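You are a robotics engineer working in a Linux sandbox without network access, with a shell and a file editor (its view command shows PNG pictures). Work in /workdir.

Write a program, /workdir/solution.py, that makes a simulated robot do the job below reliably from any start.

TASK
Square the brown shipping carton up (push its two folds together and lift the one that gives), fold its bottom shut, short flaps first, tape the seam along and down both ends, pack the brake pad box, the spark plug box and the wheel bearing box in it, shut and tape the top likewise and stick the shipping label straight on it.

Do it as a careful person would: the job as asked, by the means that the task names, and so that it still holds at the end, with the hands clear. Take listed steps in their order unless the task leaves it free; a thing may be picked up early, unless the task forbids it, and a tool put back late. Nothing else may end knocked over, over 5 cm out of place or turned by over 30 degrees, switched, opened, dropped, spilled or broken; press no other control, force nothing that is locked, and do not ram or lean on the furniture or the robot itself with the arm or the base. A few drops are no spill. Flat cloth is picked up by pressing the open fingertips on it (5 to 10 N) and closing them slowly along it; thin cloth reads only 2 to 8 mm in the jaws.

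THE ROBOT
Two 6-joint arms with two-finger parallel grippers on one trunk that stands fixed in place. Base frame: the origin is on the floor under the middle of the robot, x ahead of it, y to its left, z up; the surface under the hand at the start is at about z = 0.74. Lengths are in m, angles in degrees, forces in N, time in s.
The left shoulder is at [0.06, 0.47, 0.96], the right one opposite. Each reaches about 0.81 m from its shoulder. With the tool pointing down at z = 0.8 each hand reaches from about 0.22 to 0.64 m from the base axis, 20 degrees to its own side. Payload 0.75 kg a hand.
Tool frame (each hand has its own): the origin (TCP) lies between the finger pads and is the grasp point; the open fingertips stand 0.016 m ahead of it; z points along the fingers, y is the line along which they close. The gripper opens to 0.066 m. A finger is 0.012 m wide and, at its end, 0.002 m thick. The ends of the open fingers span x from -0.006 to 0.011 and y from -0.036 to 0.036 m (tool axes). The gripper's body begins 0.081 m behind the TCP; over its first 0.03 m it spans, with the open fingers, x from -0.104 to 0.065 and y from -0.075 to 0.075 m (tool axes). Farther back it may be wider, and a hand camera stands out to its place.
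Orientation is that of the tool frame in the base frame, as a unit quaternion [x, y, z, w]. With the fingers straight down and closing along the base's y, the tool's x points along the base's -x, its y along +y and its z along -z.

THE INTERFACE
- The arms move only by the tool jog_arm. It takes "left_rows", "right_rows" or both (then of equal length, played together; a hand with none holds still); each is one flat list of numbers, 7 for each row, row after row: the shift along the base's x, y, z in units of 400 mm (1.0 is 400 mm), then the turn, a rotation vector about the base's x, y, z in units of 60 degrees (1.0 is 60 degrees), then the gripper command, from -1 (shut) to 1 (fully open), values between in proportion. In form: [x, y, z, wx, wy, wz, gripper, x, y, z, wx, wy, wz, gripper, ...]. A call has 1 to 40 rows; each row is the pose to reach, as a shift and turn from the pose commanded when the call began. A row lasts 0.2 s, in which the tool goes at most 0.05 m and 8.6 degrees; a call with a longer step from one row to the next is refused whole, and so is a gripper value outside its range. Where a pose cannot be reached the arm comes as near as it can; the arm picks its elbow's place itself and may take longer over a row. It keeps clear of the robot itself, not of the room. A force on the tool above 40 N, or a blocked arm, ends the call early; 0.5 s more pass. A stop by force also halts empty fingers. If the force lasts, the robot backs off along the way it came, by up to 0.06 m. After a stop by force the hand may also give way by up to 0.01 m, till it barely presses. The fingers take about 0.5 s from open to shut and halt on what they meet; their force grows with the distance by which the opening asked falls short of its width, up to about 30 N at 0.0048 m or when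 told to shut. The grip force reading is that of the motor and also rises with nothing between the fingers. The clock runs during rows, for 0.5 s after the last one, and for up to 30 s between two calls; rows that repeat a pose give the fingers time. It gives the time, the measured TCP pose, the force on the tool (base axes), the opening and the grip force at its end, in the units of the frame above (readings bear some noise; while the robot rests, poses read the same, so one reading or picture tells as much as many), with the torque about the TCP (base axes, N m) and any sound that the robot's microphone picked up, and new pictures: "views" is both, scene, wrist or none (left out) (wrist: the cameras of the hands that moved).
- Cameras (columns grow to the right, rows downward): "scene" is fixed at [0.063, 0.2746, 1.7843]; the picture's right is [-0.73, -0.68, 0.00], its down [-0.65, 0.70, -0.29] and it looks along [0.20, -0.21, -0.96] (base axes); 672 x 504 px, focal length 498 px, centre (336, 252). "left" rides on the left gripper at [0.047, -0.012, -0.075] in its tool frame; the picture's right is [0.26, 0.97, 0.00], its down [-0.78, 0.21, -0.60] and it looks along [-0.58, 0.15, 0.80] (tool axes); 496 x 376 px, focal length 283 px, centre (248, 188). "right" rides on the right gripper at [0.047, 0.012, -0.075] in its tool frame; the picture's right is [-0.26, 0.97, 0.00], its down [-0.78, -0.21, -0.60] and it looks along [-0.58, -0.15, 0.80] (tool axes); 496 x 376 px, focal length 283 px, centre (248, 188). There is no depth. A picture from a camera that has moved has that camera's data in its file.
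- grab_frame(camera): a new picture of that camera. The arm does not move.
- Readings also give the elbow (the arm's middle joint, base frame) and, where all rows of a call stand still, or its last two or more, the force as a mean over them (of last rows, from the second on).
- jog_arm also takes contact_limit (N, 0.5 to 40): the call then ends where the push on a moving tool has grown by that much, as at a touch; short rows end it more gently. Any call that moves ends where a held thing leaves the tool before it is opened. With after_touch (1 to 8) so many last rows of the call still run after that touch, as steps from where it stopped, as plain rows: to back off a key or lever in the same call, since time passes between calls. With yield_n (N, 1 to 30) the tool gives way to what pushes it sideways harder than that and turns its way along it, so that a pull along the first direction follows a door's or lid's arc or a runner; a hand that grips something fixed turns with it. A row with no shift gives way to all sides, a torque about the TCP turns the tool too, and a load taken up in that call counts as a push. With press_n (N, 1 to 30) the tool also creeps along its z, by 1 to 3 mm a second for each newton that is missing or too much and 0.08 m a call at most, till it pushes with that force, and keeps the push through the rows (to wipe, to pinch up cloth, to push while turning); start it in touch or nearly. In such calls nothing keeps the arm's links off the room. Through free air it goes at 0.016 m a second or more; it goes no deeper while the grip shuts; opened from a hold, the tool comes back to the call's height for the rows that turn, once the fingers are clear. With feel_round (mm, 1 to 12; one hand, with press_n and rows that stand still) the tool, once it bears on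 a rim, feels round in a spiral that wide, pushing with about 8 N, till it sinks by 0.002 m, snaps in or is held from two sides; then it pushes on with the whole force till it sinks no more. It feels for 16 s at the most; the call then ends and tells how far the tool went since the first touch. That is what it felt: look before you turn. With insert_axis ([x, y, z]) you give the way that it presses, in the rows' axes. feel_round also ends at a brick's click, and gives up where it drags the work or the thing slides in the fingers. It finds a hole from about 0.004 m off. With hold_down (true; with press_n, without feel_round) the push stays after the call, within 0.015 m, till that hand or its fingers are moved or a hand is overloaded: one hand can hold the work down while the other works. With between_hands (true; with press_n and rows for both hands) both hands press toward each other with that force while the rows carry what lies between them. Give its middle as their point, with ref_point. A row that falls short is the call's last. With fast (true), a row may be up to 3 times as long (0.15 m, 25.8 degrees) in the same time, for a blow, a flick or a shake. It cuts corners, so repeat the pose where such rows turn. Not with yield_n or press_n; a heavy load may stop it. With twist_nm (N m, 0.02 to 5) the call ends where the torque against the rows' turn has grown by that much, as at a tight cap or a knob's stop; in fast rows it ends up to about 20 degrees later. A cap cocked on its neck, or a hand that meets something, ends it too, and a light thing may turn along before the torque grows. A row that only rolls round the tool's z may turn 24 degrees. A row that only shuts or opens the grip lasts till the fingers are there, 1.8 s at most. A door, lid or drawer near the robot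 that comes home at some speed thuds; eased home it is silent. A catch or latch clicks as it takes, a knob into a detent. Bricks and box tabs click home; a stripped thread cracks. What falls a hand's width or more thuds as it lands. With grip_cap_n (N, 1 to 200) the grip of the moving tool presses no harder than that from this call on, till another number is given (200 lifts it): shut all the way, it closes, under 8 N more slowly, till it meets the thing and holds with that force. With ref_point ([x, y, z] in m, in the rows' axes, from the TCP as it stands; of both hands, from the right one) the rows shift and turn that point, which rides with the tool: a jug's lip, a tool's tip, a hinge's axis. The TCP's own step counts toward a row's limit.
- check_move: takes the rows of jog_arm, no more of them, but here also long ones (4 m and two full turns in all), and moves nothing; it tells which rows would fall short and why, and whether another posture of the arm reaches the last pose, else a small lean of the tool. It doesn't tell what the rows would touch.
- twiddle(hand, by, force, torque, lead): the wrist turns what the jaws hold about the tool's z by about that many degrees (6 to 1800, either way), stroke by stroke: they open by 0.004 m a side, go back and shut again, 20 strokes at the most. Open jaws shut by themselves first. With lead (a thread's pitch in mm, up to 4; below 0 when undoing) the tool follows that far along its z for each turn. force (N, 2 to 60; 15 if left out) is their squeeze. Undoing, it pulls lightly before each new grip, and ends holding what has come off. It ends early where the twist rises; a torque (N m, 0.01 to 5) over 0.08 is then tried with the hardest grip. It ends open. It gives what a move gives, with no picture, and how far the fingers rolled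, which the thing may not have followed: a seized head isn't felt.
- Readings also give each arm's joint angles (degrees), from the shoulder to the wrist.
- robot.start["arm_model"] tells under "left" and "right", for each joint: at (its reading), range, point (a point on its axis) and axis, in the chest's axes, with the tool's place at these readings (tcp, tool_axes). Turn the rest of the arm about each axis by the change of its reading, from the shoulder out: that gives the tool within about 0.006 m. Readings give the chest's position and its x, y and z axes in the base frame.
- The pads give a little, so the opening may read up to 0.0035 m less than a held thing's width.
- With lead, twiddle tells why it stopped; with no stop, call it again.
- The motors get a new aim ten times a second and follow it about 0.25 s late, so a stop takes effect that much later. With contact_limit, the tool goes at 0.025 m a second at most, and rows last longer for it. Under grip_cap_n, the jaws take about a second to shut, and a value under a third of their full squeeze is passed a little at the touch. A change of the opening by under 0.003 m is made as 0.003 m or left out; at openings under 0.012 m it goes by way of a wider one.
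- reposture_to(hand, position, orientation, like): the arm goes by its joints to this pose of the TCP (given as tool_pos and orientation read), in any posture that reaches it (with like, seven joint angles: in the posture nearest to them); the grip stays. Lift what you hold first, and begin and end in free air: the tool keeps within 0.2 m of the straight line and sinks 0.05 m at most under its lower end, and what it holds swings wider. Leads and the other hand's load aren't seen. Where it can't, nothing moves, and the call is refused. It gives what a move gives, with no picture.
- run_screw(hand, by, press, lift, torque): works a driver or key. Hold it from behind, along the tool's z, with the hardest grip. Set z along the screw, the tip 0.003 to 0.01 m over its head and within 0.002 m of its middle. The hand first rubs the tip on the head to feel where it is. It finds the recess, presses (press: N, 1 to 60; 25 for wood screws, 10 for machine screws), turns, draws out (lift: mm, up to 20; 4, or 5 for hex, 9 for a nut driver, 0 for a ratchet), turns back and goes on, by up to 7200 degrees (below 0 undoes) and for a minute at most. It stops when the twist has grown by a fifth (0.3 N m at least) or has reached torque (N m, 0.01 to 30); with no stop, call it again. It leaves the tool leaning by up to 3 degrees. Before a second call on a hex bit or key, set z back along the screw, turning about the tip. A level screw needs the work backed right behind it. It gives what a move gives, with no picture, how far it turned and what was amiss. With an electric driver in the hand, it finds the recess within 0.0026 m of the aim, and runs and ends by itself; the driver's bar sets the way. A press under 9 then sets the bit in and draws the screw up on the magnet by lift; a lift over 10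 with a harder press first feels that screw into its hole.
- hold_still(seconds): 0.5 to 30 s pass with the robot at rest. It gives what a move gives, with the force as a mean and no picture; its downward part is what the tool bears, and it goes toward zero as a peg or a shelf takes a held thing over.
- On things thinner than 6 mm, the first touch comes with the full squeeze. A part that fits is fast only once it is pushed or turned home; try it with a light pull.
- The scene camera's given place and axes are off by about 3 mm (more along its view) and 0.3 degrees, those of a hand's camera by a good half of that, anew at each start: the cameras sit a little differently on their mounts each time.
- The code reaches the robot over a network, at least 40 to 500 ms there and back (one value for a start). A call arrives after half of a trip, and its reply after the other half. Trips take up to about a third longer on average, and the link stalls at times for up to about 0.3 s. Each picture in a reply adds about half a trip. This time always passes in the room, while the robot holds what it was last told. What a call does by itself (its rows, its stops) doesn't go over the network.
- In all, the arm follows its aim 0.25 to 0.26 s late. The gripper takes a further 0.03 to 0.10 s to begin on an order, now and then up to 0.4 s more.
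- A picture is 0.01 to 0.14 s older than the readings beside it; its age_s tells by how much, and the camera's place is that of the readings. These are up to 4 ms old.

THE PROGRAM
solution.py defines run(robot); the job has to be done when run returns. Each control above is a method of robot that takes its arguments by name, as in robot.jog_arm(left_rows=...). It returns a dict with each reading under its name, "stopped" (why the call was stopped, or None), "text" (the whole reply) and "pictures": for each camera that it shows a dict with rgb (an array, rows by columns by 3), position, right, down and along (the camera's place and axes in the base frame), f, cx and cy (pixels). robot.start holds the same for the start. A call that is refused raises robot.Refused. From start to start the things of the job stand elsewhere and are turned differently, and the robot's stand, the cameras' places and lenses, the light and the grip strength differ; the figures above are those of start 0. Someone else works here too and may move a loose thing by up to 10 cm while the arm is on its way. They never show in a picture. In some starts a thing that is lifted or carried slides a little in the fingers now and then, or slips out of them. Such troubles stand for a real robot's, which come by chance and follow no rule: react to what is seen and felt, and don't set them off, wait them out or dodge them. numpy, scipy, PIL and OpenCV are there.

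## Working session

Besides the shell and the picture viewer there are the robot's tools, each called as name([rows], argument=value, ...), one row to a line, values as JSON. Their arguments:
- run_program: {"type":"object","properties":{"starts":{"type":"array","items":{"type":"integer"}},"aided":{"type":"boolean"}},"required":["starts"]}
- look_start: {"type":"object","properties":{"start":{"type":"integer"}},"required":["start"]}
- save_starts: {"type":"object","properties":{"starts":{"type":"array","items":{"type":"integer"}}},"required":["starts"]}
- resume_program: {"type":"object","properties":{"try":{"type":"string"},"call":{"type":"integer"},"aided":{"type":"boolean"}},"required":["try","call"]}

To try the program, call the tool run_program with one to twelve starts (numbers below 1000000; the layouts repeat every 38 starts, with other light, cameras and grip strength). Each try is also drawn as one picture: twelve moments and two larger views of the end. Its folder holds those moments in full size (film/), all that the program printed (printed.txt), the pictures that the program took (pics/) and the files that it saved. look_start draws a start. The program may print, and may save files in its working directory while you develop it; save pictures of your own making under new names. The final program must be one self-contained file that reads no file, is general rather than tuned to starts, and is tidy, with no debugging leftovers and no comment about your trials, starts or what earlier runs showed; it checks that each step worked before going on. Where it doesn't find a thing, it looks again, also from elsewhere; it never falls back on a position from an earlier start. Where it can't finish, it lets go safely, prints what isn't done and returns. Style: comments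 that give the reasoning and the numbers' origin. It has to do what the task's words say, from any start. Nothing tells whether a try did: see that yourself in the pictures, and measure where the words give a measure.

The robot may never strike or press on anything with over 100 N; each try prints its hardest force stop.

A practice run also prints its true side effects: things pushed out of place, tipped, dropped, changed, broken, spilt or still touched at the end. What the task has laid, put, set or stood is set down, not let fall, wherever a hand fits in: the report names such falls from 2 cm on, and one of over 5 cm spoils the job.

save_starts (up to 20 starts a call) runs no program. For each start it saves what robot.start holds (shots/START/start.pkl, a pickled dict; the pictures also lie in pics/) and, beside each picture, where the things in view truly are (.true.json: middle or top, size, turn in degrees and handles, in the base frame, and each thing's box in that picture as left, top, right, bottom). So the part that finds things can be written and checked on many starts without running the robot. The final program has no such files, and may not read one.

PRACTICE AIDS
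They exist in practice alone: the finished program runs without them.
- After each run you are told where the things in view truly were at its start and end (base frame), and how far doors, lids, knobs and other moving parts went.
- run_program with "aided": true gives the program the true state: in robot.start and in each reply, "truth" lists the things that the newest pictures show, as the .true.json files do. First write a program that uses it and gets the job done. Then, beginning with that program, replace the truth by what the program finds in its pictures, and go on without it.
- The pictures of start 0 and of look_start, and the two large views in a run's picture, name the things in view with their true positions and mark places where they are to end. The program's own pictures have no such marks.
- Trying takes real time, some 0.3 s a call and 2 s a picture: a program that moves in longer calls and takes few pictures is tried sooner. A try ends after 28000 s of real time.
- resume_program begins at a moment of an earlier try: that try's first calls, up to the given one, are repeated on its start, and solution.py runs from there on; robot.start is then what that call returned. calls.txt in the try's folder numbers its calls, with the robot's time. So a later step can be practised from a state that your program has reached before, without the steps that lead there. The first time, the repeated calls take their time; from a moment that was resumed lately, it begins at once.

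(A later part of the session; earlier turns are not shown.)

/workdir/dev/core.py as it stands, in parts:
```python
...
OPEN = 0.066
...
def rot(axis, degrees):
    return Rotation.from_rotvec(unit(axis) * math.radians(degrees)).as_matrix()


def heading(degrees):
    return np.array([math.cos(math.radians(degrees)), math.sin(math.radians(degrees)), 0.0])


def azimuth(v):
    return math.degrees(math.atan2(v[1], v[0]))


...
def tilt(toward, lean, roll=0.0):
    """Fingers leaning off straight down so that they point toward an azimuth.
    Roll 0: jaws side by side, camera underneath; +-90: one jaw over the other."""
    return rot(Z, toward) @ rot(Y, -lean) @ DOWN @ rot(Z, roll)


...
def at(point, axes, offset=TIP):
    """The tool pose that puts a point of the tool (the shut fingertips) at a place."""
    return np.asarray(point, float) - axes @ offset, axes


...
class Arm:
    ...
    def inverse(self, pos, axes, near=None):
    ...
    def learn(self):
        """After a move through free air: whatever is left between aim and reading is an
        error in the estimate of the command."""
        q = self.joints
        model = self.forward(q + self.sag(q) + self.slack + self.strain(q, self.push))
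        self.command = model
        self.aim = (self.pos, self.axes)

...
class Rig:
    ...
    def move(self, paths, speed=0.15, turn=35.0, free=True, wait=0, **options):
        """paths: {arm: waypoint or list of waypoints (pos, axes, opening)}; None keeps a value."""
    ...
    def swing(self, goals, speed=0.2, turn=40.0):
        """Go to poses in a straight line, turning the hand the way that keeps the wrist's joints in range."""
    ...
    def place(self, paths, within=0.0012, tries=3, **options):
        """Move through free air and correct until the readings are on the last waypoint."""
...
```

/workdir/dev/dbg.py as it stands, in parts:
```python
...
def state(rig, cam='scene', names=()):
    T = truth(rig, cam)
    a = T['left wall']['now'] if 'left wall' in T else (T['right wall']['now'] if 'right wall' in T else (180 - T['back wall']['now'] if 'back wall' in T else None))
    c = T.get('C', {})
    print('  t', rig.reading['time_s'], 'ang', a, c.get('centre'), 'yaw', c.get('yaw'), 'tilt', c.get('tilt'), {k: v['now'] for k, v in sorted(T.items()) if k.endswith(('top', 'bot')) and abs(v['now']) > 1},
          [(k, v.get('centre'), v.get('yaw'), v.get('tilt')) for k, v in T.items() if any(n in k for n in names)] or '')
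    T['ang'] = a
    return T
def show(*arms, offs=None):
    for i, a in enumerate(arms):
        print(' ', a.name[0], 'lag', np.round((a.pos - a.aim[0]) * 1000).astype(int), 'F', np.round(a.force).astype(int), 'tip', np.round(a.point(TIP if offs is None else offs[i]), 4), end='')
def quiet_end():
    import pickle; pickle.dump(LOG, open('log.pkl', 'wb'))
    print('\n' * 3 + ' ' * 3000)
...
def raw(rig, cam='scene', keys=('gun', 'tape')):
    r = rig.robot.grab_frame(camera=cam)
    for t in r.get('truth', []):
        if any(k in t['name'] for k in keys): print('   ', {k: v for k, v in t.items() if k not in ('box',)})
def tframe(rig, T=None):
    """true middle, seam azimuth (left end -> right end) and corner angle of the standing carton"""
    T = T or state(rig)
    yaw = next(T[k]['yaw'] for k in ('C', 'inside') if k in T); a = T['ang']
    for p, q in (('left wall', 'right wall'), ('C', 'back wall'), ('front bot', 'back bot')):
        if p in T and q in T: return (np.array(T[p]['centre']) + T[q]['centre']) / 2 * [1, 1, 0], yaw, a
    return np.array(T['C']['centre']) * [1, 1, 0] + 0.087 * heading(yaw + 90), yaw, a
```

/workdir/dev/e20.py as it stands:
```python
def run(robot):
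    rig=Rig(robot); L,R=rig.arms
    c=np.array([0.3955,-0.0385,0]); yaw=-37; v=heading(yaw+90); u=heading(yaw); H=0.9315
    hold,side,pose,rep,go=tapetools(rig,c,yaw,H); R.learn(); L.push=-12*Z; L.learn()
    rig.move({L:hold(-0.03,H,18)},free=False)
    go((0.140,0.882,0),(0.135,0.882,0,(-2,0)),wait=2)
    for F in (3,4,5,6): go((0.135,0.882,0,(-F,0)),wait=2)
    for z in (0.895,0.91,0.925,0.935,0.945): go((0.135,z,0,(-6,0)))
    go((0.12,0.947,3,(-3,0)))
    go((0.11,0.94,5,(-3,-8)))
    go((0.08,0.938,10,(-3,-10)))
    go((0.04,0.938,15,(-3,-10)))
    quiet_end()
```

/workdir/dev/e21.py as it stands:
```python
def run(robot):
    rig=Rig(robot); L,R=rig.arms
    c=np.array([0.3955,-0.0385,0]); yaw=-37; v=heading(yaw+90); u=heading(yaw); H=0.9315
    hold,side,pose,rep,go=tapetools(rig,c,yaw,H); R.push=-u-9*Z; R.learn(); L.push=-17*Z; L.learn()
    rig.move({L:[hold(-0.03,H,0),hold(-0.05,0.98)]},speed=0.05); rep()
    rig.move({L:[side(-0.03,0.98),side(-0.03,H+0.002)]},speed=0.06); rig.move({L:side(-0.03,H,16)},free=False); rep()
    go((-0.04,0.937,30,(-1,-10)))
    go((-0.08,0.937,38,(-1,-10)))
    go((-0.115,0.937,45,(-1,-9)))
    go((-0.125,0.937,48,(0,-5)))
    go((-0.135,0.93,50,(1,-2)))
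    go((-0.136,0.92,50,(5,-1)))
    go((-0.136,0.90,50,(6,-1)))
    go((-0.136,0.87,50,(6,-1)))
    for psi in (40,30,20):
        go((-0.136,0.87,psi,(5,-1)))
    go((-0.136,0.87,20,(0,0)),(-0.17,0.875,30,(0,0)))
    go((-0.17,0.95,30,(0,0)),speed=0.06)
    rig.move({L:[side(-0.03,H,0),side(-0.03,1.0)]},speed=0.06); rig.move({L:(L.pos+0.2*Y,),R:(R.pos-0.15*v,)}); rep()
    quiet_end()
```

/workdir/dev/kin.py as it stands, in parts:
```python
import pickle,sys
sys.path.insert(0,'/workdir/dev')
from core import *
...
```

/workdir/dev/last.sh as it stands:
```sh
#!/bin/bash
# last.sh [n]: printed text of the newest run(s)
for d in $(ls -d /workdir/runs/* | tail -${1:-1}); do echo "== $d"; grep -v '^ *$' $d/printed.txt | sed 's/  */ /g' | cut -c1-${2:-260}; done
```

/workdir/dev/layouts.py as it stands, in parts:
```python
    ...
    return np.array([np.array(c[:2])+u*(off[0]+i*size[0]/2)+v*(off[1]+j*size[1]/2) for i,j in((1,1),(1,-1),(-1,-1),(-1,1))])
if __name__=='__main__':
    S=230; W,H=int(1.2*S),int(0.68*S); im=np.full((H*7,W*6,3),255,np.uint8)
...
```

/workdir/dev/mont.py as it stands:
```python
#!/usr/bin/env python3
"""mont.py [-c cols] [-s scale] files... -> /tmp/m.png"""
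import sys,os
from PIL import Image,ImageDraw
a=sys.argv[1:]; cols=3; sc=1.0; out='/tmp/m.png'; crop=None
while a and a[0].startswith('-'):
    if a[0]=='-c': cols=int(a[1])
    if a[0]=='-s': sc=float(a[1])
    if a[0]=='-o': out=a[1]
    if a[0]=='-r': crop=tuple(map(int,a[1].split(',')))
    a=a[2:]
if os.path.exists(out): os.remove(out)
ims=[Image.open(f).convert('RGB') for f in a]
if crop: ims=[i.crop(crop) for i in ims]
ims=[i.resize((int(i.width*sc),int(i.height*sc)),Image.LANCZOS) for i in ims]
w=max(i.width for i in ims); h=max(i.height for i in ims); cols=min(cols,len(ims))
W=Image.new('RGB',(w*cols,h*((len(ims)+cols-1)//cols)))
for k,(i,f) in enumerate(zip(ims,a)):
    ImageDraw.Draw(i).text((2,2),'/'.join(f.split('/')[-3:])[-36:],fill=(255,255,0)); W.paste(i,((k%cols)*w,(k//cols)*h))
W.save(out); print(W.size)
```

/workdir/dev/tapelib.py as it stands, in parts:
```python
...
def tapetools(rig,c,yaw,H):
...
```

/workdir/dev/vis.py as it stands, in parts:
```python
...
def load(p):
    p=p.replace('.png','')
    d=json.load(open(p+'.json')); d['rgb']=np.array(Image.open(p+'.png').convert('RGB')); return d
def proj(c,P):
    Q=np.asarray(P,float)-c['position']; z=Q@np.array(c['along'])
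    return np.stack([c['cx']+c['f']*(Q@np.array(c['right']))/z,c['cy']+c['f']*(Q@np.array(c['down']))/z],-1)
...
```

resume_program(try="047_start14", call=194, aided=true)

```text
start 14: the program ran to its end; ended at 373 s after 34 calls; force stops 0; side effects: sp gun is still touched; picture: runs/048_start14/film.png
truly, at the start (base frame, m): brown shipping carton middle [0.408, 0.105, 0.742], turned -90.0 degrees; brake pad box middle [0.298, 0.289, 0.755], turned -132.0 degrees; brown shipping carton inside top [0.363, 0.105, 0.828], turned -90.0 degrees; spark plug box middle [0.37, 0.435, 0.752], turned 118.0 degrees; wheel bearing box middle [0.273, -0.29, 0.752], turned -84.0 degrees; shipping label middle [0.493, 0.355, 0.815], turned -90.0 degrees; brown shipping carton back bottom flap middle [0.314, -0.065, 0.752], turned to 0.0 degrees (shut 90.0, open 0.0); label feeder middle [0.519, 0.355, 0.777], turned -90.0 degrees; brown shipping carton back wall middle [0.408, -0.065, 0.752], turned to 178.0 degrees (shut 90.0, open 0.0); brown shipping carton front bottom flap middle [0.314, 0.105, 0.742], turned to 0.0 degrees (shut 90.0, open 0.0); brown shipping carton left bottom flap middle [0.318, 0.14, 0.749], turned to 0.0 degrees (shut 90.0, open 0.0); brown shipping carton left wall middle [0.408, 0.14, 0.749], turned to 2.0 degrees (shut 90.0, open 0.0); brown shipping carton back top flap middle [0.502, -0.065, 0.752], turned to 0.0 degrees (shut 90.0, open 0.0); brown shipping carton front top flap middle [0.502, 0.105, 0.742], turned to 0.0 degrees (shut 90.0, open 0.0); brown shipping carton left top flap middle [0.498, 0.14, 0.749], turned to 0.0 degrees (shut 90.0, open 0.0); red tape gun middle [0.432, -0.331, 0.769],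 turned 10.0 degrees
truly, at the end (base frame, m): brown shipping carton middle [0.341, -0.106, 0.876], turned -37.0 degrees; brake pad box middle [0.298, 0.289, 0.755], turned -132.0 degrees; brown shipping carton inside top [0.393, -0.036, 0.921], turned -37.0 degrees; spark plug box middle [0.37, 0.435, 0.752], turned 118.0 degrees; wheel bearing box middle [0.273, -0.29, 0.752], turned -84.0 degrees; shipping label middle [0.493, 0.355, 0.815], turned -90.0 degrees; red tape gun middle [0.142, -0.041, 1.119], turned -38.0 degrees; brown shipping carton back wall middle [0.451, 0.029, 0.876], turned to 92.3 degrees (shut 90.0, open 0.0); brown shipping carton back bottom flap middle [0.425, -0.005, 0.927], turned to 90.3 degrees (shut 90.0, open 0.0); brown shipping carton left bottom flap middle [0.332, 0.008, 0.923], turned to 90.1 degrees (shut 90.0, open 0.0); brown shipping carton left wall middle [0.299, 0.035, 0.876], turned to 87.7 degrees (shut 90.0, open 0.0); label feeder middle [0.519, 0.355, 0.777], turned -90.0 degrees; brown shipping carton front bottom flap middle [0.367, -0.071, 0.927], turned to 90.2 degrees (shut 90.0, open 0.0); brown shipping carton left top flap middle [0.299, 0.035, 0.787], turned to -0.0 degrees (shut 90.0, open 0.0); brown shipping carton right bottom flap middle [0.46, -0.084, 0.923], turned to 90.0 degrees (shut 90.0, open 0.0); brown shipping carton right wall middle [0.494, -0.111, 0.876], turned to 87.7 degrees (shut 90.0, open 0.0)
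truly, parts that move: brown shipping carton back bottom flap turns from 90 (shut) to 0 (open) degrees: 0 at the start, 0 to 90.3 on the way, 90.3 at the end; brown shipping carton back wall turns from 90 (shut) to 0 (open) degrees: 178 at the start, 92.3 to 178 on the way, 92.3 at the end; brown shipping carton front bottom flap turns from 90 (shut) to 0 (open) degrees: 0 at the start, 0 to 90.3 on the way, 90.2 at the end; brown shipping carton left bottom flap turns from 90 (shut) to 0 (open) degrees: 0 at the start, 0 to 90.1 on the way, 90.1 at the end; brown shipping carton left wall turns from 90 (shut) to 0 (open) degrees: 2 at the start, 2 to 87.7 on the way, 87.7 at the end; brown shipping carton back top flap turns from 90 (shut) to 0 (open) degrees: 0 at the start, 0 to 0 on the way, 0 at the end; brown shipping carton front top flap turns from 90 (shut) to 0 (open) degrees: 0 at the start, 0 to 0 on the way, 0 at the end; brown shipping carton left top flap turns from 90 (shut) to 0 (open) degrees: 0 at the start, 0 to 0 on the way, -0 at the end
```

```bash
cd /workdir; dev/last.sh; d=$(ls -d runs/* | tail -1); tail -1 $d/calls.txt; python dev/mont.py -c 5 -s 1.8 -r 250,90,410,310 $(ls $d/pics/*scene.png | tail -12 | sed -n '1p;2p;4p;6p;7p;8p;9p;10p;11p;12p')
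```

```text
== /workdir/runs/048_start14
t 329.3 rol [ 27. -3. 936.] lag [-0. -0. 0.] F [2. 4. 6.] psi 14 [ 41. -1. 925. 88.] [([0.298, 0.035], 87.7)] [90, 90, 90, 90]
t 334.6 rol [ 26. -3. 935.] lag [-1. -1. 0.] F [1. 4. 5.] psi 14 [ 40. -2. 925. 88.] [([0.298, 0.035], 87.7)] [90, 90, 90, 90]
REMARK 339.5 ['heard: rip, rip, rip, rip']
t 339.5 rol [-45. -6. 931.] lag [-5. -6. -6.] F [ 3. -5. 0.] psi 29 [-71. -1. 924. 89.] [([0.298, 0.035], 87.7)] [90, 90, 90, 90]
REMARK 342.7 ['heard: rip, rip']
t 342.7 rol [-87. -7. 930.] lag [-7. -7. -7.] F [ 4. -5. 0.] psi 37 [-134. -3. 924. 90.] [([0.298, 0.035], 87.7)] [90, 90, 90, 90]
REMARK 345.8 ['heard: rip']
t 345.8 rol [-130. -10. 921.] lag [-15. -10. -16.] F [ 6. -6. -5.] psi 43 [-192. -5. 915. 90.] [([0.298, 0.035], 87.7)] [90, 90, 90, 90]
t 347.6 rol [-132. -7. 930.] lag [-7. -7. -7.] F [ 3. -4. -3.] psi 47 [-202. -3. 924. 90.] [([0.298, 0.035], 87.7)] [90, 90, 90, 90]
t 349.4 rol [-135. -4. 932.] lag [ 0. -4. 2.] F [ 7. -8. -6.] psi 49 [-212. -2. 925. 91.] [([0.298, 0.035], 87.7)] [90, 90, 90, 90]
t 350.7 rol [-123. 1. 928.] lag [13. 1. 8.] F [-5. 2. 1.] psi 51 [-204. 2. 921. 91.] [([0.299, 0.035], 87.7)] [90, 90, 90, 90]
REMARK 352.5 ['heard: rip']
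t 352.5 rol [-127. 1. 908.] lag [9. 1. 8.] F [-3. 0. -1.] psi 51 [-208. 2. 897. 91.] [([0.299, 0.035], 87.7)] [90, 90, 90, 90]
t 354.5 rol [-126. -1. 875.] lag [10. -1. 5.] F [-4. 0. -1.] psi 50 [-208. 2. 864. 91.] [([0.299, 0.035], 87.7)] [90, 90, 90, 90]
REMARK 356.6 ['heard: snap']
t 356.6 rol [-126. -1. 869.] lag [10. -1. -1.] F [-10. 8. -4.] psi 41 [-184. 4. 859. 90.] [([0.299, 0.035], 87.7)] [90, 90, 90, 90]
t 358.8 rol [-130. -1. 872.] lag [ 6. -1. 2.] F [-10. 7. -4.] psi 31 [-162. 3. 863. 90.] [([0.299, 0.035], 87.7)] [90, 90, 90, 90]
t 361.0 rol [-135. 2. 879.] lag [1. 2. 9.] F [-9. 6. -0.] psi 20 [-139. 2. 872. 90.] [([0.299, 0.035], 87.7)] [90, 90, 90, 90]
t 364.5 rol [-174. -3. 882.] lag [-4. -3. 7.] F [ 6. -7. -6.] psi 29 [-201. -2. 874. 90.] [([0.299, 0.035], 87.7)] [90, 90, 90, 90]
t 366.9 rol [-173. -2. 958.] lag [-3. -2. 8.] F [ 7. -8. -8.] psi 30 [-199. -3. 949. 91.] [([0.299, 0.035], 87.7)] [90, 90, 90, 90]
t 372.3 rol [-176. -157. 962.] lag [ 0. 0. -0.] F [-6. 5. -2.] psi 30 [-201. -155. 954. 91.] [([0.299, 0.035], 87.7)] [90, 90, 90, 90]
228 372.5 s grab_frame
(1440, 792)
```

View /tmp/m.png

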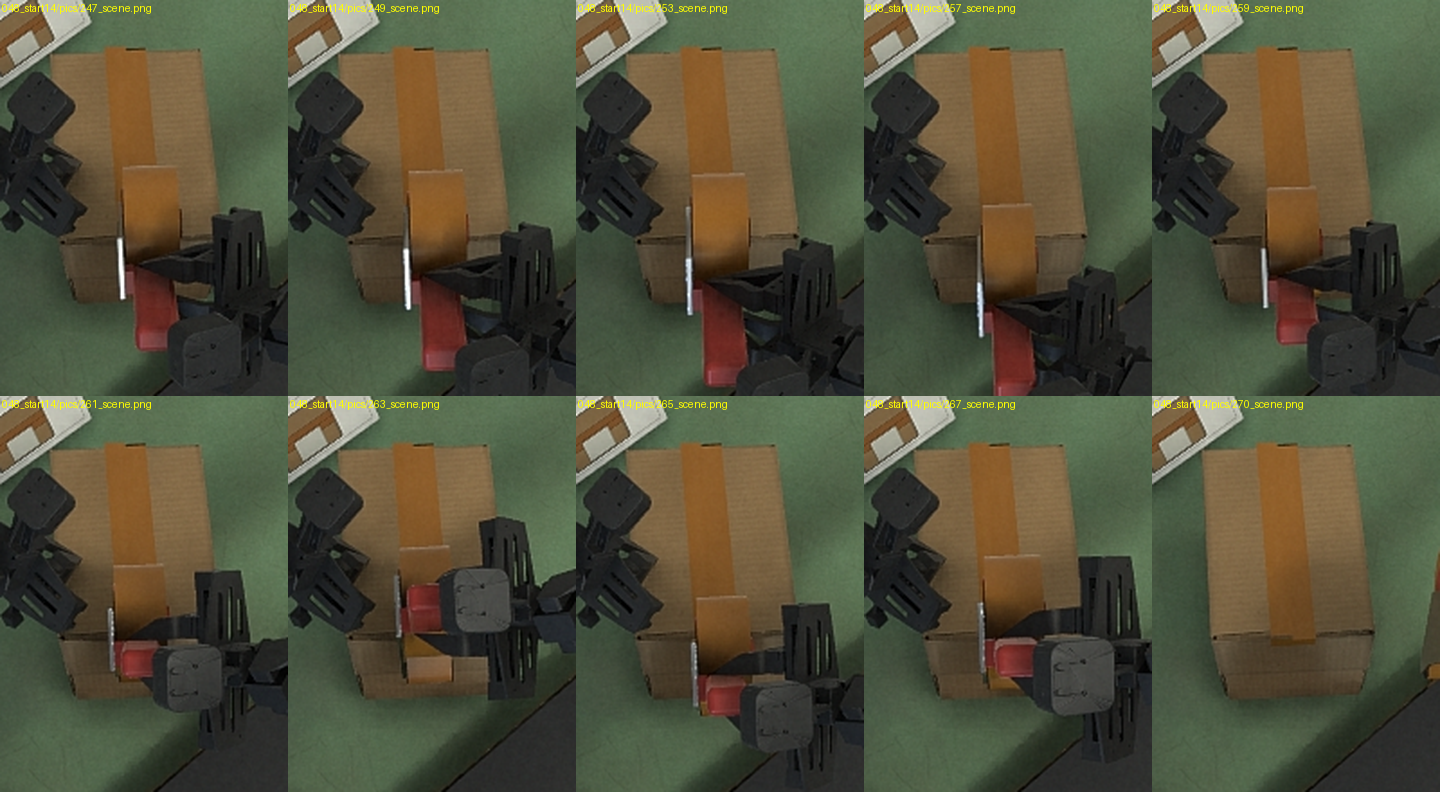

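```bash
cd /workdir
cat dev/vis.py; cat > dev/face.py <<'E'
import sys; sys.path.insert(0,'/workdir/dev')
from core import *
import json
from PIL import Image
def cam(f):
    d=json.load(open(f.replace('.png','.json'))); d={k:np.array(v) if isinstance(v,list) else v for k,v in d.items()}; d['rgb']=np.array(Image.open(f).convert('RGB')); return d
def face(d,o,a,b,w,h,px=0.0004):
    i,j=np.meshgrid(np.arange(w/px),np.arange(h/px)); P=o+i[...,None]*px*a+j[...,None]*px*b-d['position']
    z=P@d['along']; return cv2.remap(d['rgb'],(d['cx']+d['f']*(P@d['right'])/z-0.5).astype('f4'),(d['cy']+d['f']*(P@d['down'])/z-0.5).astype('f4'),cv2.INTER_CUBIC)
if __name__=='__main__':
    d=cam(sys.argv[1]); x,y,yaw,H=map(float,sys.argv[2:6]); c=np.array([x,y,0]); u=heading(yaw); v=heading(yaw+90)
    top=face(d,c+0.14*u+0.1*v+H*Z,-v,-u,0.2,0.28); end=face(d,c-0.124*u+0.1*v+(H+0.02)*Z,-v,-Z,0.2,0.28)
    for k in range(0,11): end[50+25*k,:12+10*(k%5==0)]=(255,0,0)
    Image.fromarray(np.hstack([top,end])).save('/tmp/m.png')
E
python dev/face.py runs/048_start14/pics/270_scene.png 0.396 -0.038 -37 0.9295
```

```text
import numpy as np, json, cv2
from PIL import Image
def load(p):
    p=p.replace('.png','')
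    d=json.load(open(p+'.json')); d['rgb']=np.array(Image.open(p+'.png').convert('RGB')); return d
def proj(c,P):
    Q=np.asarray(P,float)-c['position']; z=Q@np.array(c['along'])
    return np.stack([c['cx']+c['f']*(Q@np.array(c['right']))/z,c['cy']+c['f']*(Q@np.array(c['down']))/z],-1)
def ray(c,u,v): return np.array(c['along'])+(u-c['cx'])/c['f']*np.array(c['right'])+(v-c['cy'])/c['f']*np.array(c['down'])
def onz(c,u,v,z):
    r=ray(c,u,v); return np.array(c['position'])+r*(z-c['position'][2])/r[2]
def rect(c,o,ax,ay,w,h,res):
    i,j=np.meshgrid((np.arange(int(w/res))+.5)*res,(np.arange(int(h/res))+.5)*res)
    P=np.array(o)+i[...,None]*np.array(ax)+j[...,None]*np.array(ay)
    uv=proj(c,P).astype(np.float32)-0.5
    return cv2.remap(c['rgb'],uv[...,0],uv[...,1],cv2.INTER_CUBIC)
def grid(im,res,step,x0,y0,sx=1,sy=1):
    im=im.copy(); h,w=im.shape[:2]
    for k in range(int(w*res/step)+1):
        x=int(k*step/res); o=im.copy(); cv2.line(o,(x,0),(x,h),(255,255,255),1); im=cv2.addWeighted(o,.25,im,.75,0); cv2.putText(im,'%d'%round((x0+sx*k*step)*1000),(x+1,10),0,0.35,(255,255,0))
    for k in range(int(h*res/step)+1):
        y=int(k*step/res); o=im.copy(); cv2.line(o,(0,y),(w,y),(255,255,255),1); im=cv2.addWeighted(o,.25,im,.75,0); cv2.putText(im,'%d'%round((y0+sy*k*step)*1000),(1,y+10),0,0.35,(255,255,0))
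    return im
```

View /tmp/m.png

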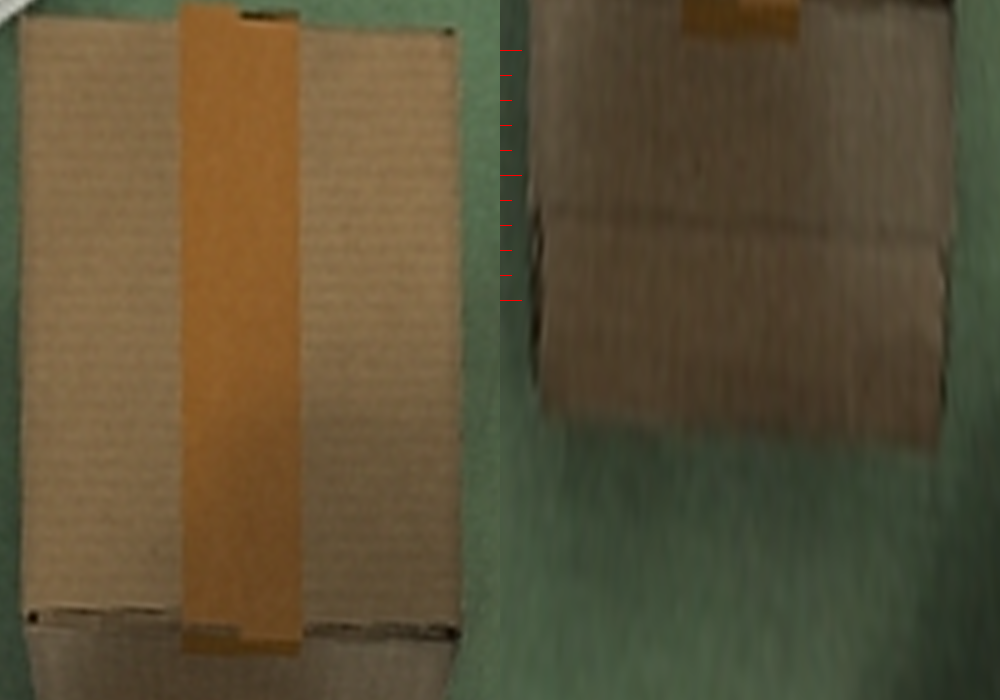

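```bash
cd /workdir
python - <<'E'
import json,numpy as np
for s in range(38):
    T={t['name']:t for t in json.load(open(f'shots/{s}/pics/000_scene.true.json'))['things']}
    for c in ('left','right'):
        for t in json.load(open(f'shots/{s}/pics/000_{c}.true.json'))['things']: T.setdefault(t['name'],t)
    f=lambda n:('%4d %4d %4d'%(1000*T[n]['centre'][0],1000*T[n]['centre'][1],T[n]['yaw']) if n in T else ' '*14)
    print('%2d'%s,'|'.join(f(n) for n in ('brown shipping carton','red tape gun','label feeder','brake pad box','spark plug box','wheel bearing box','leaflet')))
E
cat > dev/e22.py <<'E'
def run(robot):
    rig=Rig(robot); L,R=rig.arms
    c=np.array([0.3955,-0.0385,0]); yaw=-37; v=heading(yaw+90); u=heading(yaw); H=0.9315
    hold,side,pose,rep,go=tapetools(rig,c,yaw,H); R.learn()
    G0=rot(Z,10); g=np.array([0.432,-0.331,0.769]); p=g+G0@GRIP; A=G0@tilt(0,41,180)
    rig.move({R:(R.pos+[0.08,-0.14,0.06],)})
    rig.swing({R:(p+0.3*Z,A)}); raw(rig); print(R.joints)
    rig.move({R:(p+0.02*Z,A)},speed=0.1); raw(rig); print(R.joints)
    R.load=0; rig.move({R:(p-0.003*Z,A)},speed=0.02,free=False); raw(rig)
    rig.move({R:(None,None,OPEN)},wait=3,free=False); rig.move({R:(p+0.15*Z,A)},speed=0.1); raw(rig); R.contact=np.zeros(3)
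    def clamp(c,z,phi,gap,F,pitch=0):
        out={}
        for a,s in ((L,1),(R,-1)):
            A=rot(v,phi)@tilt(azimuth(-s*v),90,0); A=A@rot(Y,pitch)
            out[a]=at(c+z*Z+s*(0.089+gap)*v,A)+(OPEN,-s*F*v)
        return out
    for phi0,phi1 in ((-170,10),(170,-10),(-135,45),(135,-45)):
        for a in (L,R):
            q=None; print(phi0,a.name,end=' ')
            for phi in np.linspace(phi0,phi1,5):
                w=clamp(c,0.9,phi,0,0)[a]; q=a.inverse(*w[:2],q); print(np.round(q[3:]),end=' ')
            print(np.round(q[:3]))
    print(np.round(clamp(c,0.9,0,0,0,25)[R][1][:,2],2))
    quiet_end()
E
cat dev/core.py dev/dbg.py dev/tapelib.py dev/e22.py > solution.py
```

```text
 0               | 389 -254   22| 546  367  -82| 339  373  102| 229  303  -72| 249 -267  -99|              
 1  358   55  -90| 382 -381   10| 469  305  -90| 321  306  114| 223  280  -94| 223 -340  -84|              
 2  414  140  -73| 433 -310   10| 607  325  -74| 331  478   15| 379  335  -84| 352 -208  -86|              
 3               |              | 509  414  -86| 388  351 -105| 284  379 -124| 393 -192  -75|              
 4  408    5  -90| 432 -431   10| 519  255  -90| 390  344 -141| 311  182 -171| 273 -390  -84|              
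 5  406   17  -79| 412 -431   19| 590  276  -98| 388  237 -174| 445  405 -175| 268 -285 -103|              
 6  431  153  -81| 433 -255   12| 581  382 -121| 403  400 -114| 280  401  -78| 276 -197  -74|              
 7  458   55  -90| 482 -381   10| 569  305  -90| 442  303   40| 332  224   38| 323 -340  -84|              
 8  458  105  -90| 482 -331   10| 569  355  -90| 380  299  151| 537  257  174| 323 -290  -84|              
 9  363  169  -78|              | 585  374  -97| 427  396  -38| 311  361   68| 264 -198  -86|              
10  358   55  -90|              | 469  305  -90| 290  387  132| 238  231 -105| 223 -340  -84|              
11  467   89  -84|              | 548  319  -73| 273  246    2| 362  314   78| 254 -192  -86|              
12  458  155  -90| 482 -281   10| 569  405  -90| 421  425   24| 360  321  157| 323 -240  -84|              
13               |              | 562  425  -80| 311  379 -103| 422  384  -55| 338 -188  -70| 687   41  -96
14  408  105  -90| 432 -331   10| 519  355  -90| 298  289 -132| 370  435  118| 273 -290  -84|              
15  390   95  -96|              | 469  355  -90| 329  313   76| 344  450  179| 223 -290  -84|              
16               |              | 587  273 -114| 445  274 -155| 351  333  -84| 328 -313  -68|              
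17               | 471 -281    4| 565  413  -62| 321  480 -113| 288  285  179| 324 -160  -89|              
18  358  105  -90| 382 -331   10| 469  355  -90| 309  423   10| 343  310  -13| 223 -290  -84|              
19  472   61  -95| 577 -310   22|              | 472  379   12| 432  237    8| 352 -304  -72|              
20  474  -29  -77|              | 549  274  -67| 362  223  146| 251  296  -73| 273 -246  -63| 744 -111  -79
21  358  105  -90| 382 -331   10| 469  355  -90| 360  420   90| 242  338 -104| 223 -290  -84|              
22               | 482 -281   10| 569  405  -90| 438  341  -96| 368  483  -90| 323 -240  -84|              
23  455  179  -88| 475 -306   31| 611  377  -83| 374  517  -30| 336  357   19| 256 -190  -78|              
24  364  -64  -65| 404 -448   16| 459  328  -64| 404  178  -24| 260  211  111| 306 -443  -63|              
25  420   35  -98|              | 568  300  -53| 332  333    6| 400  223   23| 317 -336 -114|              
26  408  155  -90| 432 -281   10| 519  405  -90| 367  402 -174| 273  380  -94| 273 -240  -84|              
27  408   55  -90| 432 -381   10| 519  305  -90| 324  360  -13| 276  241 -120| 273 -340  -84|              
28  460   50 -101| 463 -338    0| 558  380  -59| 380  390   51| 311  248  145| 259 -297  -91|              
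29  467   87  -94| 518 -322    9| 618  351  -84| 437  303  132| 394  446  -49| 307 -273  -85|              
30               | 479 -340   13| 614  339  -69| 472  331   81| 361  251 -162| 308 -284  -65| 773 -117  -94
31  449   52 -109| 506 -298    1| 576  323  -73| 396  290  151| 370  416    0| 320 -315  -79|              
32  406   33  -91|              | 550  319  -89| 293  298 -118| 304  417 -157| 324 -294 -112| 683  -13 -103
33  458  205  -90| 482 -231   10| 569  455  -90| 416  474 -166| 385  379 -132| 323 -190  -84|              
34  405   35  -94| 528 -356   31| 641  288 -102| 450  443 -104| 488  251  -26| 303 -366  -96|              
35               |              | 652  305  -60| 393  245   -7| 374  333   21| 319 -288  -70|              
36  411   98  -85| 462 -284   12| 554  375  -66| 342  279    4| 343  403  172| 271 -302  -81|              
37  458  155  -90| 482 -281   10| 569  405  -90| 441  342   59| 397  471  -15| 323 -240  -84|              
```

resume_program(try="048_start14", call=228, aided=true)

```text
start 14: the program ran to its end; ended at 392 s after 10 calls; force stops 0; side effects: none; picture: runs/049_start14/film.png
truly, at the start (base frame, m): brown shipping carton middle [0.408, 0.105, 0.742], turned -90.0 degrees; brake pad box middle [0.298, 0.289, 0.755], turned -132.0 degrees; brown shipping carton inside top [0.363, 0.105, 0.828], turned -90.0 degrees; spark plug box middle [0.37, 0.435, 0.752], turned 118.0 degrees; wheel bearing box middle [0.273, -0.29, 0.752], turned -84.0 degrees; shipping label middle [0.493, 0.355, 0.815], turned -90.0 degrees; brown shipping carton back bottom flap middle [0.314, -0.065, 0.752], turned to 0.0 degrees (shut 90.0, open 0.0); label feeder middle [0.519, 0.355, 0.777], turned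 -90.0 degrees; brown shipping carton back wall middle [0.408, -0.065, 0.752], turned to 178.0 degrees (shut 90.0, open 0.0); brown shipping carton front bottom flap middle [0.314, 0.105, 0.742], turned to 0.0 degrees (shut 90.0, open 0.0); brown shipping carton left bottom flap middle [0.318, 0.14, 0.749], turned to 0.0 degrees (shut 90.0, open 0.0); brown shipping carton left wall middle [0.408, 0.14, 0.749], turned to 2.0 degrees (shut 90.0, open 0.0); brown shipping carton back top flap middle [0.502, -0.065, 0.752], turned to 0.0 degrees (shut 90.0, open 0.0); brown shipping carton front top flap middle [0.502, 0.105, 0.742], turned to 0.0 degrees (shut 90.0, open 0.0); brown shipping carton left top flap middle [0.498, 0.14, 0.749], turned to 0.0 degrees (shut 90.0, open 0.0); red tape gun middle [0.432, -0.331, 0.769], turned 10.0 degrees
truly, at the end (base frame, m): brown shipping carton middle [0.341, -0.106, 0.876], turned -37.0 degrees; brake pad box middle [0.298, 0.289, 0.755], turned -132.0 degrees; brown shipping carton inside top [0.393, -0.036, 0.921], turned -37.0 degrees; spark plug box middle [0.37, 0.435, 0.752], turned 118.0 degrees; wheel bearing box middle [0.273, -0.29, 0.752], turned -84.0 degrees; shipping label middle [0.493, 0.355, 0.815], turned -90.0 degrees; red tape gun middle [0.433, -0.318, 0.769], turned 11.0 degrees; brown shipping carton back wall middle [0.451, 0.029, 0.876], turned to 92.3 degrees (shut 90.0, open 0.0); brown shipping carton back bottom flap middle [0.425, -0.005, 0.927], turned to 90.3 degrees (shut 90.0, open 0.0); brown shipping carton left bottom flap middle [0.332, 0.008, 0.923], turned to 90.1 degrees (shut 90.0, open 0.0); brown shipping carton right wall middle [0.494, -0.111, 0.876], turned to 87.7 degrees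 (shut 90.0, open 0.0); brown shipping carton left wall middle [0.299, 0.035, 0.876], turned to 87.7 degrees (shut 90.0, open 0.0); brown shipping carton right bottom flap middle [0.46, -0.084, 0.923], turned to 90.0 degrees (shut 90.0, open 0.0); brown shipping carton front bottom flap middle [0.367, -0.071, 0.927], turned to 90.2 degrees (shut 90.0, open 0.0); brown shipping carton front top flap middle [0.342, -0.105, 0.783], turned to 2.2 degrees (shut 90.0, open 0.0); brown shipping carton right top flap middle [0.493, -0.112, 0.787], turned to -0.0 degrees (shut 90.0, open 0.0)
truly, parts that move: brown shipping carton back bottom flap turns from 90 (shut) to 0 (open) degrees: 0 at the start, 0 to 90.3 on the way, 90.3 at the end; brown shipping carton back wall turns from 90 (shut) to 0 (open) degrees: 178 at the start, 92.3 to 178 on the way, 92.3 at the end; brown shipping carton front bottom flap turns from 90 (shut) to 0 (open) degrees: 0 at the start, 0 to 90.3 on the way, 90.2 at the end; brown shipping carton left bottom flap turns from 90 (shut) to 0 (open) degrees: 0 at the start, 0 to 90.1 on the way, 90.1 at the end; brown shipping carton left wall turns from 90 (shut) to 0 (open) degrees: 2 at the start, 2 to 87.7 on the way, 87.7 at the end; brown shipping carton back top flap turns from 90 (shut) to 0 (open) degrees: 0 at the start, 0 to 0 on the way, 0 at the end; brown shipping carton front top flap turns from 90 (shut) to 0 (open) degrees: 0 at the start, 0 to 2.2 on the way, 2.2 at the end; brown shipping carton left top flap turns from 90 (shut) to 0 (open) degrees: 0 at the start, 0 to 0 on the way, -0 at the end
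```

```bash
cd /workdir; dev/last.sh; d=$(ls -d runs/* | tail -1); tail -1 $d/calls.txt
```

```text
== /workdir/runs/049_start14
 {'name': 'red tape gun', 'centre': [0.43, -0.333, 1.063], 'size': [0.307, 0.125, 0.058], 'yaw': 9.0, 'tilt': 7, 'foot_top_z': [1.015, 1.112], 'handles': [[0.341, -0.365, 1.075]]}
[ 24.3894 -25.234 122.5176 -13.9742 43.5079 -158.7999]
 {'name': 'red tape gun', 'centre': [0.434, -0.323, 0.786], 'size': [0.307, 0.125, 0.058], 'yaw': 11.0, 'tilt': 6, 'foot_top_z': [0.742, 0.83], 'handles': [[0.346, -0.358, 0.796]]}
[ 24.1963 17.6827 147.56 -158.2944 26.7001 -8.5194]
 {'name': 'red tape gun', 'centre': [0.433, -0.318, 0.769], 'size': [0.307, 0.125, 0.058], 'yaw': 11.0, 'tilt': 0, 'foot_top_z': [0.74, 0.798], 'handles': [[0.345, -0.353, 0.769]]}
 {'name': 'red tape gun', 'centre': [0.433, -0.318, 0.769], 'size': [0.307, 0.125, 0.058], 'yaw': 11.0, 'tilt': 0, 'foot_top_z': [0.74, 0.798], 'handles': [[0.345, -0.353, 0.769]]}
-170 left [-86. 99. -79.] [ -86. 99. -124.] [ -86. 99. -169.] [ -86. 99. -214.] [ -86. 99. -259.] [-27. 70. 41.]
-170 right [178. 81. 10.] [178. 81. 55.] [178. 81. 100.] [178. 81. 145.] [178. 81. 190.] [ 51. 28. 143.]
170 left [-86. 99. -59.] [-86. 99. -14.] [-86. 99. 31.] [-86. 99. 76.] [-86. 99. 121.] [-27. 70. 41.]
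170 right [178. 81. -10.] [178. 81. -55.] [ 178. 81. -100.] [ 178. 81. -145.] [ 178. 81. -190.] [ 51. 28. 143.]
-135 left [ -86. 99. -114.] [ -86. 99. -159.] [ -86. 99. -204.] [ -86. 99. -249.] [ -86. 99. -294.] [-27. 70. 41.]
-135 right [178. 81. 45.] [178. 81. 90.] [178. 81. 135.] [178. 81. 180.] [178. 81. 225.] [ 51. 28. 143.]
135 left [-86. 99. -24.] [-86. 99. 21.] [-86. 99. 66.] [-86. 99. 111.] [-86. 99. 156.] [-27. 70. 41.]
135 right [178. 81. -45.] [178. 81. -90.] [ 178. 81. -135.] [ 178. 81. -180.] [ 178. 81. -225.] [ 51. 28. 143.]
[ 0.55 0.72 -0.42]
238 391.4 s grab_frame
```

```bash
cd /workdir; cat > dev/e23.py <<'E'
def run(robot):
    rig=Rig(robot); L,R=rig.arms
    c,yaw,a=tframe(rig); v=heading(yaw+90); u=heading(yaw)
    def clamp(z,phi,gap,F,pitch):
        out={}
        for a,s in ((L,1),(R,-1)):
            A=rot(v,phi)@tilt(azimuth(-s*v),90,0)@rot(Y,pitch[s<0])
            out[a]=at(c+z*Z+s*(0.091+gap)*v,A)+(OPEN,-s*F*v)
        return out
    def go(*seq,speed=0.06,**kw):
        w=[clamp(*s) for s in seq]; rig.move({a:[x[a] for x in w] for a in (L,R)},speed=speed,turn=25,free=False,**kw); show(L,R); print(np.round(L.joints),np.round(R.joints)); state(rig)
    rig.swing(clamp(0.98,165,0.045,0,(-45,-45))); print(L.joints,R.joints)
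    rig.place(clamp(0.865,165,0.02,0,(-28,-20)))
    go((0.865,165,0,0,(-28,-20)),(0.865,165,0,7,(-28,-20)),speed=0.02)
    go((0.90,165,0,7,(-28,-20)),(0.935,150,0,7,(-28,-15)))
    go((0.94,120,0,7,(-28,-10)),(0.94,75,0,7,(-25,0)))
    go((0.94,45,0,7,(-10,10)),(0.93,15,0,7,(10,20)),(0.89,-15,0,7,(25,25)))
    go((0.82,-15,0,7,(32,28)))
    go((0.80,-15,0,7,(32,28)),speed=0.02)
    go((0.80,-15,0,0,(32,28)),(0.80,-15,0.03,0,(32,28)),speed=0.03)
    rig.move({L:(L.pos+0.05*v+0.2*Z-0.1*u,),R:(R.pos-0.05*v+0.2*Z,)}); state(rig)
    quiet_end()
E
cat dev/core.py dev/dbg.py dev/e23.py > solution.py
```

```text
(no output)
```

resume_program(try="049_start14", call=238, aided=true)

```text
start 14: the program ran to its end; ended at 429 s after 20 calls; force stops 3, the hardest at 41 N; side effects: none; picture: runs/050_start14/film.png
truly, at the start (base frame, m): brown shipping carton middle [0.408, 0.105, 0.742], turned -90.0 degrees; brake pad box middle [0.298, 0.289, 0.755], turned -132.0 degrees; brown shipping carton inside top [0.363, 0.105, 0.828], turned -90.0 degrees; spark plug box middle [0.37, 0.435, 0.752], turned 118.0 degrees; wheel bearing box middle [0.273, -0.29, 0.752], turned -84.0 degrees; shipping label middle [0.493, 0.355, 0.815], turned -90.0 degrees; brown shipping carton back bottom flap middle [0.314, -0.065, 0.752], turned to 0.0 degrees (shut 90.0, open 0.0); label feeder middle [0.519, 0.355, 0.777], turned -90.0 degrees; brown shipping carton back wall middle [0.408, -0.065, 0.752], turned to 178.0 degrees (shut 90.0, open 0.0); brown shipping carton front bottom flap middle [0.314, 0.105, 0.742], turned to 0.0 degrees (shut 90.0, open 0.0); brown shipping carton left bottom flap middle [0.318, 0.14, 0.749], turned to 0.0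 degrees (shut 90.0, open 0.0); brown shipping carton left wall middle [0.408, 0.14, 0.749], turned to 2.0 degrees (shut 90.0, open 0.0); brown shipping carton back top flap middle [0.502, -0.065, 0.752], turned to 0.0 degrees (shut 90.0, open 0.0); brown shipping carton front top flap middle [0.502, 0.105, 0.742], turned to 0.0 degrees (shut 90.0, open 0.0); brown shipping carton left top flap middle [0.498, 0.14, 0.749], turned to 0.0 degrees (shut 90.0, open 0.0); red tape gun middle [0.432, -0.331, 0.769], turned 10.0 degrees
truly, at the end (base frame, m): brown shipping carton middle [0.439, -0.129, 0.876], turned -21.0 degrees; brake pad box middle [0.298, 0.289, 0.755], turned -132.0 degrees; brown shipping carton inside top [0.47, -0.048, 0.921], turned -21.0 degrees; spark plug box middle [0.37, 0.435, 0.752], turned 118.0 degrees; wheel bearing box middle [0.273, -0.29, 0.752], turned -84.0 degrees; shipping label middle [0.493, 0.355, 0.815], turned -90.0 degrees; brown shipping carton back bottom flap middle [0.492, -0.01, 0.927], turned to 90.2 degrees (shut 90.0, open 0.0); brown shipping carton left bottom flap middle [0.399, -0.022, 0.923], turned to 90.0 degrees (shut 90.0, open 0.0); brown shipping carton back wall middle [0.508, 0.03, 0.876], turned to 92.3 degrees (shut 90.0, open 0.0); brown shipping carton front bottom flap middle [0.455, -0.089, 0.927], turned to 90.2 degrees (shut 90.0, open 0.0); brown shipping carton left wall middle [0.36, -0.005, 0.876], turned to 87.7 degrees (shut 90.0, open 0.0); brown shipping carton right bottom flap middle [0.547, -0.076, 0.923], turned to 90.0 degrees (shut 90.0, open 0.0); brown shipping carton back top flap middle [0.507, 0.028, 0.783], turned to 2.8 degrees (shut 90.0, open 0.0); brown shipping carton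 left top flap middle [0.36, -0.005, 0.787], turned to 0.2 degrees (shut 90.0, open 0.0); brown shipping carton right wall middle [0.587, -0.093, 0.876], turned to 87.7 degrees (shut 90.0, open 0.0); label feeder middle [0.519, 0.355, 0.777], turned -90.0 degrees
truly, parts that move: brown shipping carton back bottom flap turns from 90 (shut) to 0 (open) degrees: 0 at the start, 0 to 90.3 on the way, 90.2 at the end; brown shipping carton back wall turns from 90 (shut) to 0 (open) degrees: 178 at the start, 92.3 to 178 on the way, 92.3 at the end; brown shipping carton front bottom flap turns from 90 (shut) to 0 (open) degrees: 0 at the start, 0 to 90.2 on the way, 90.2 at the end; brown shipping carton left bottom flap turns from 90 (shut) to 0 (open) degrees: 0 at the start, 0 to 90.1 on the way, 90 at the end; brown shipping carton left wall turns from 90 (shut) to 0 (open) degrees: 2 at the start, 2 to 87.7 on the way, 87.7 at the end; brown shipping carton back top flap turns from 90 (shut) to 0 (open) degrees: 0 at the start, 0 to 8.7 on the way, 2.8 at the end; brown shipping carton front top flap turns from 90 (shut) to 0 (open) degrees: 0 at the start, -9.6 to 0.8 on the way, -3 at the end; brown shipping carton left top flap turns from 90 (shut) to 0 (open) degrees: 0 at the start, -0.1 to 0.2 on the way, 0.2 at the end
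```

```bash
cd /workdir; dev/last.sh; d=$(ls -d runs/* | tail -1); tail -1 $d/calls.txt; python dev/mont.py -c 4 -s 0.8 -r 100,20,560,400 $(ls $d/pics/*scene.png | tail -8)
```

```text
== /workdir/runs/050_start14
 t 391.4 ang 87.7 [0.341, -0.106, 0.876] yaw -37.0 tilt 90 {'back bot': 90.3, 'front bot': 90.2, 'left bot': 90.1, 'right bot': 90.0} 
[-27.967 40.6642 52.4804 -46.8336 84.0495 -69.9543] [ 59.2527 -12.4513 129.442 -41.1977 22.5283 -147.261 ]
 l lag [ 2 4 -7] F [15 3 -3] tip [0.4525 0.0378 0.8581] r lag [-2 0 -3] F [ -7 -10 0] tip [ 0.3392 -0.111 0.8622][-29. 55. 60. -65. 79. -51.] [ 56. 20. 142. -171. 52. -19.]
 t 404.1 ang 87.7 [0.346, -0.101, 0.876] yaw -36.0 tilt 90 {'back bot': 90.3, 'front bot': 90.2, 'left bot': 90.0, 'right bot': 90.0} 
 l lag [ 1 2 -9] F [13 2 -2] tip [0.4516 0.0363 0.9257] r lag [-3 2 -1] F [-2 -3 -3] tip [ 0.3384 -0.1088 0.934 ][-28. 45. 68. -69. 76. -38.] [ 58. 9. 143. -164. 49. -39.]
 t 406.5 ang 87.7 [0.346, -0.107, 0.917] yaw -38.0 tilt 97 {'back bot': 90.3, 'front bot': 90.2, 'left bot': 90.0, 'right bot': 90.0} 
CLIP 6 ('right', array([ 53., 18., 144., -178., 72., -97.]))
 l lag [-6 -6 -1] F [-3 7 2] tip [0.4441 0.0285 0.9389] r lag [ 27 -24 -2] F [-4 -5 2] tip [ 0.37 -0.1376 0.9379][ -28. 49. 81. -104. 83. 56.] [ 51. 19. 144. -171. 73. -105.]
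 t 410.9 ang 87.7 [0.405, -0.147, 0.889] yaw -30.0 tilt 94 {'back bot': 90.3, 'front bot': 90.2, 'left bot': 90.0, 'right bot': 90.0} 
CLIP 22 ('right', array([ 45., 8., 142., -199., 46., -143.]))
 l lag [ 3 5 -9] F [12 6 -3] tip [0.454 0.0395 0.8805] r lag [17 0 28] F [ -6 -17 19] tip [ 0.3587 -0.1116 0.9193][-28. 55. 57. -66. 83. 127.] [ 55. 10. 139. -164. 40. -171.]
 t 416.6 ang 87.7 None yaw None tilt None {'back bot': 90.2, 'back top': 8.7, 'front bot': 90.2, 'left bot': 90.0, 'right bot': 90.0} 
CLIP 6 ('right', array([ 57., 21., 139., -166., 44., -202.]))
REMARK 418.4 ['stopped in row 4 (right hand): the force on the tool passed its limit at 41 N (the readings are from after the stop); the commanded pose is now the measured one']
 l lag [0 0 0] F [-3 3 -2] tip [0.4614 0.0466 0.8566] r lag [0 0 0] F [0 0 2] tip [ 0.3684 -0.1045 0.92 ][-27. 56. 59. -65. 80. 128.] [ 55. 13. 137. -164. 45. -169.]
 t 418.4 ang 87.7 None yaw None tilt None {'back bot': 90.2, 'back top': 2.0, 'front bot': 90.2, 'left bot': 90.0, 'right bot': 90.0} 
CLIP 28 ('right', array([ 55., 22., 139., -167., 49., -186.]))
REMARK 422.7 ['stopped in row 17 (right hand): the force on the tool passed its limit at 40 N (the readings are from after the stop); the commanded pose is now the measured one']
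 l lag [0 0 0] F [-2 2 0] tip [0.4712 0.0482 0.8488] r lag [0 0 0] F [ 1 -1 -1] tip [ 0.3753 -0.1031 0.9212][-27. 55. 60. -64. 77. 131.] [ 54. 16. 137. -166. 52. -169.]
 t 422.7 ang 87.7 None yaw None tilt None {'back bot': 90.2, 'back top': 4.7, 'front bot': 90.2, 'left bot': 90.0, 'right bot': 90.0} 
CLIP 24 ('right', array([ 55., 25., 138., -168., 52., -190.]))
REMARK 426.2 ['stopped in row 13 (right hand): the force on the tool passed its limit at 40 N (the readings are from after the stop); the commanded pose is now the measured one']
 l lag [0 0 0] F [-1 0 0] tip [0.4759 0.0499 0.8387] r lag [0 0 0] F [2 0 1] tip [ 0.3794 -0.1024 0.9226][-27. 56. 60. -64. 75. 132.] [ 53. 18. 137. -168. 56. -170.]
 t 426.2 ang 87.7 None yaw None tilt None {'back bot': 90.2, 'back top': 4.5, 'front bot': 90.2, 'left bot': 90.0, 'right bot': 90.0} 
CLIP 7 ('right', array([ 53., -10., 138., -160., 30., -181.]))
 t 428.9 ang 87.7 [0.439, -0.129, 0.876] yaw -21.0 tilt 90 {'back bot': 90.2, 'back top': 2.8, 'front bot': 90.2, 'front top': -3.0, 'left bot': 90.0, 'right bot': 90.0} 
258 429.1 s grab_frame
(1472, 608)
```

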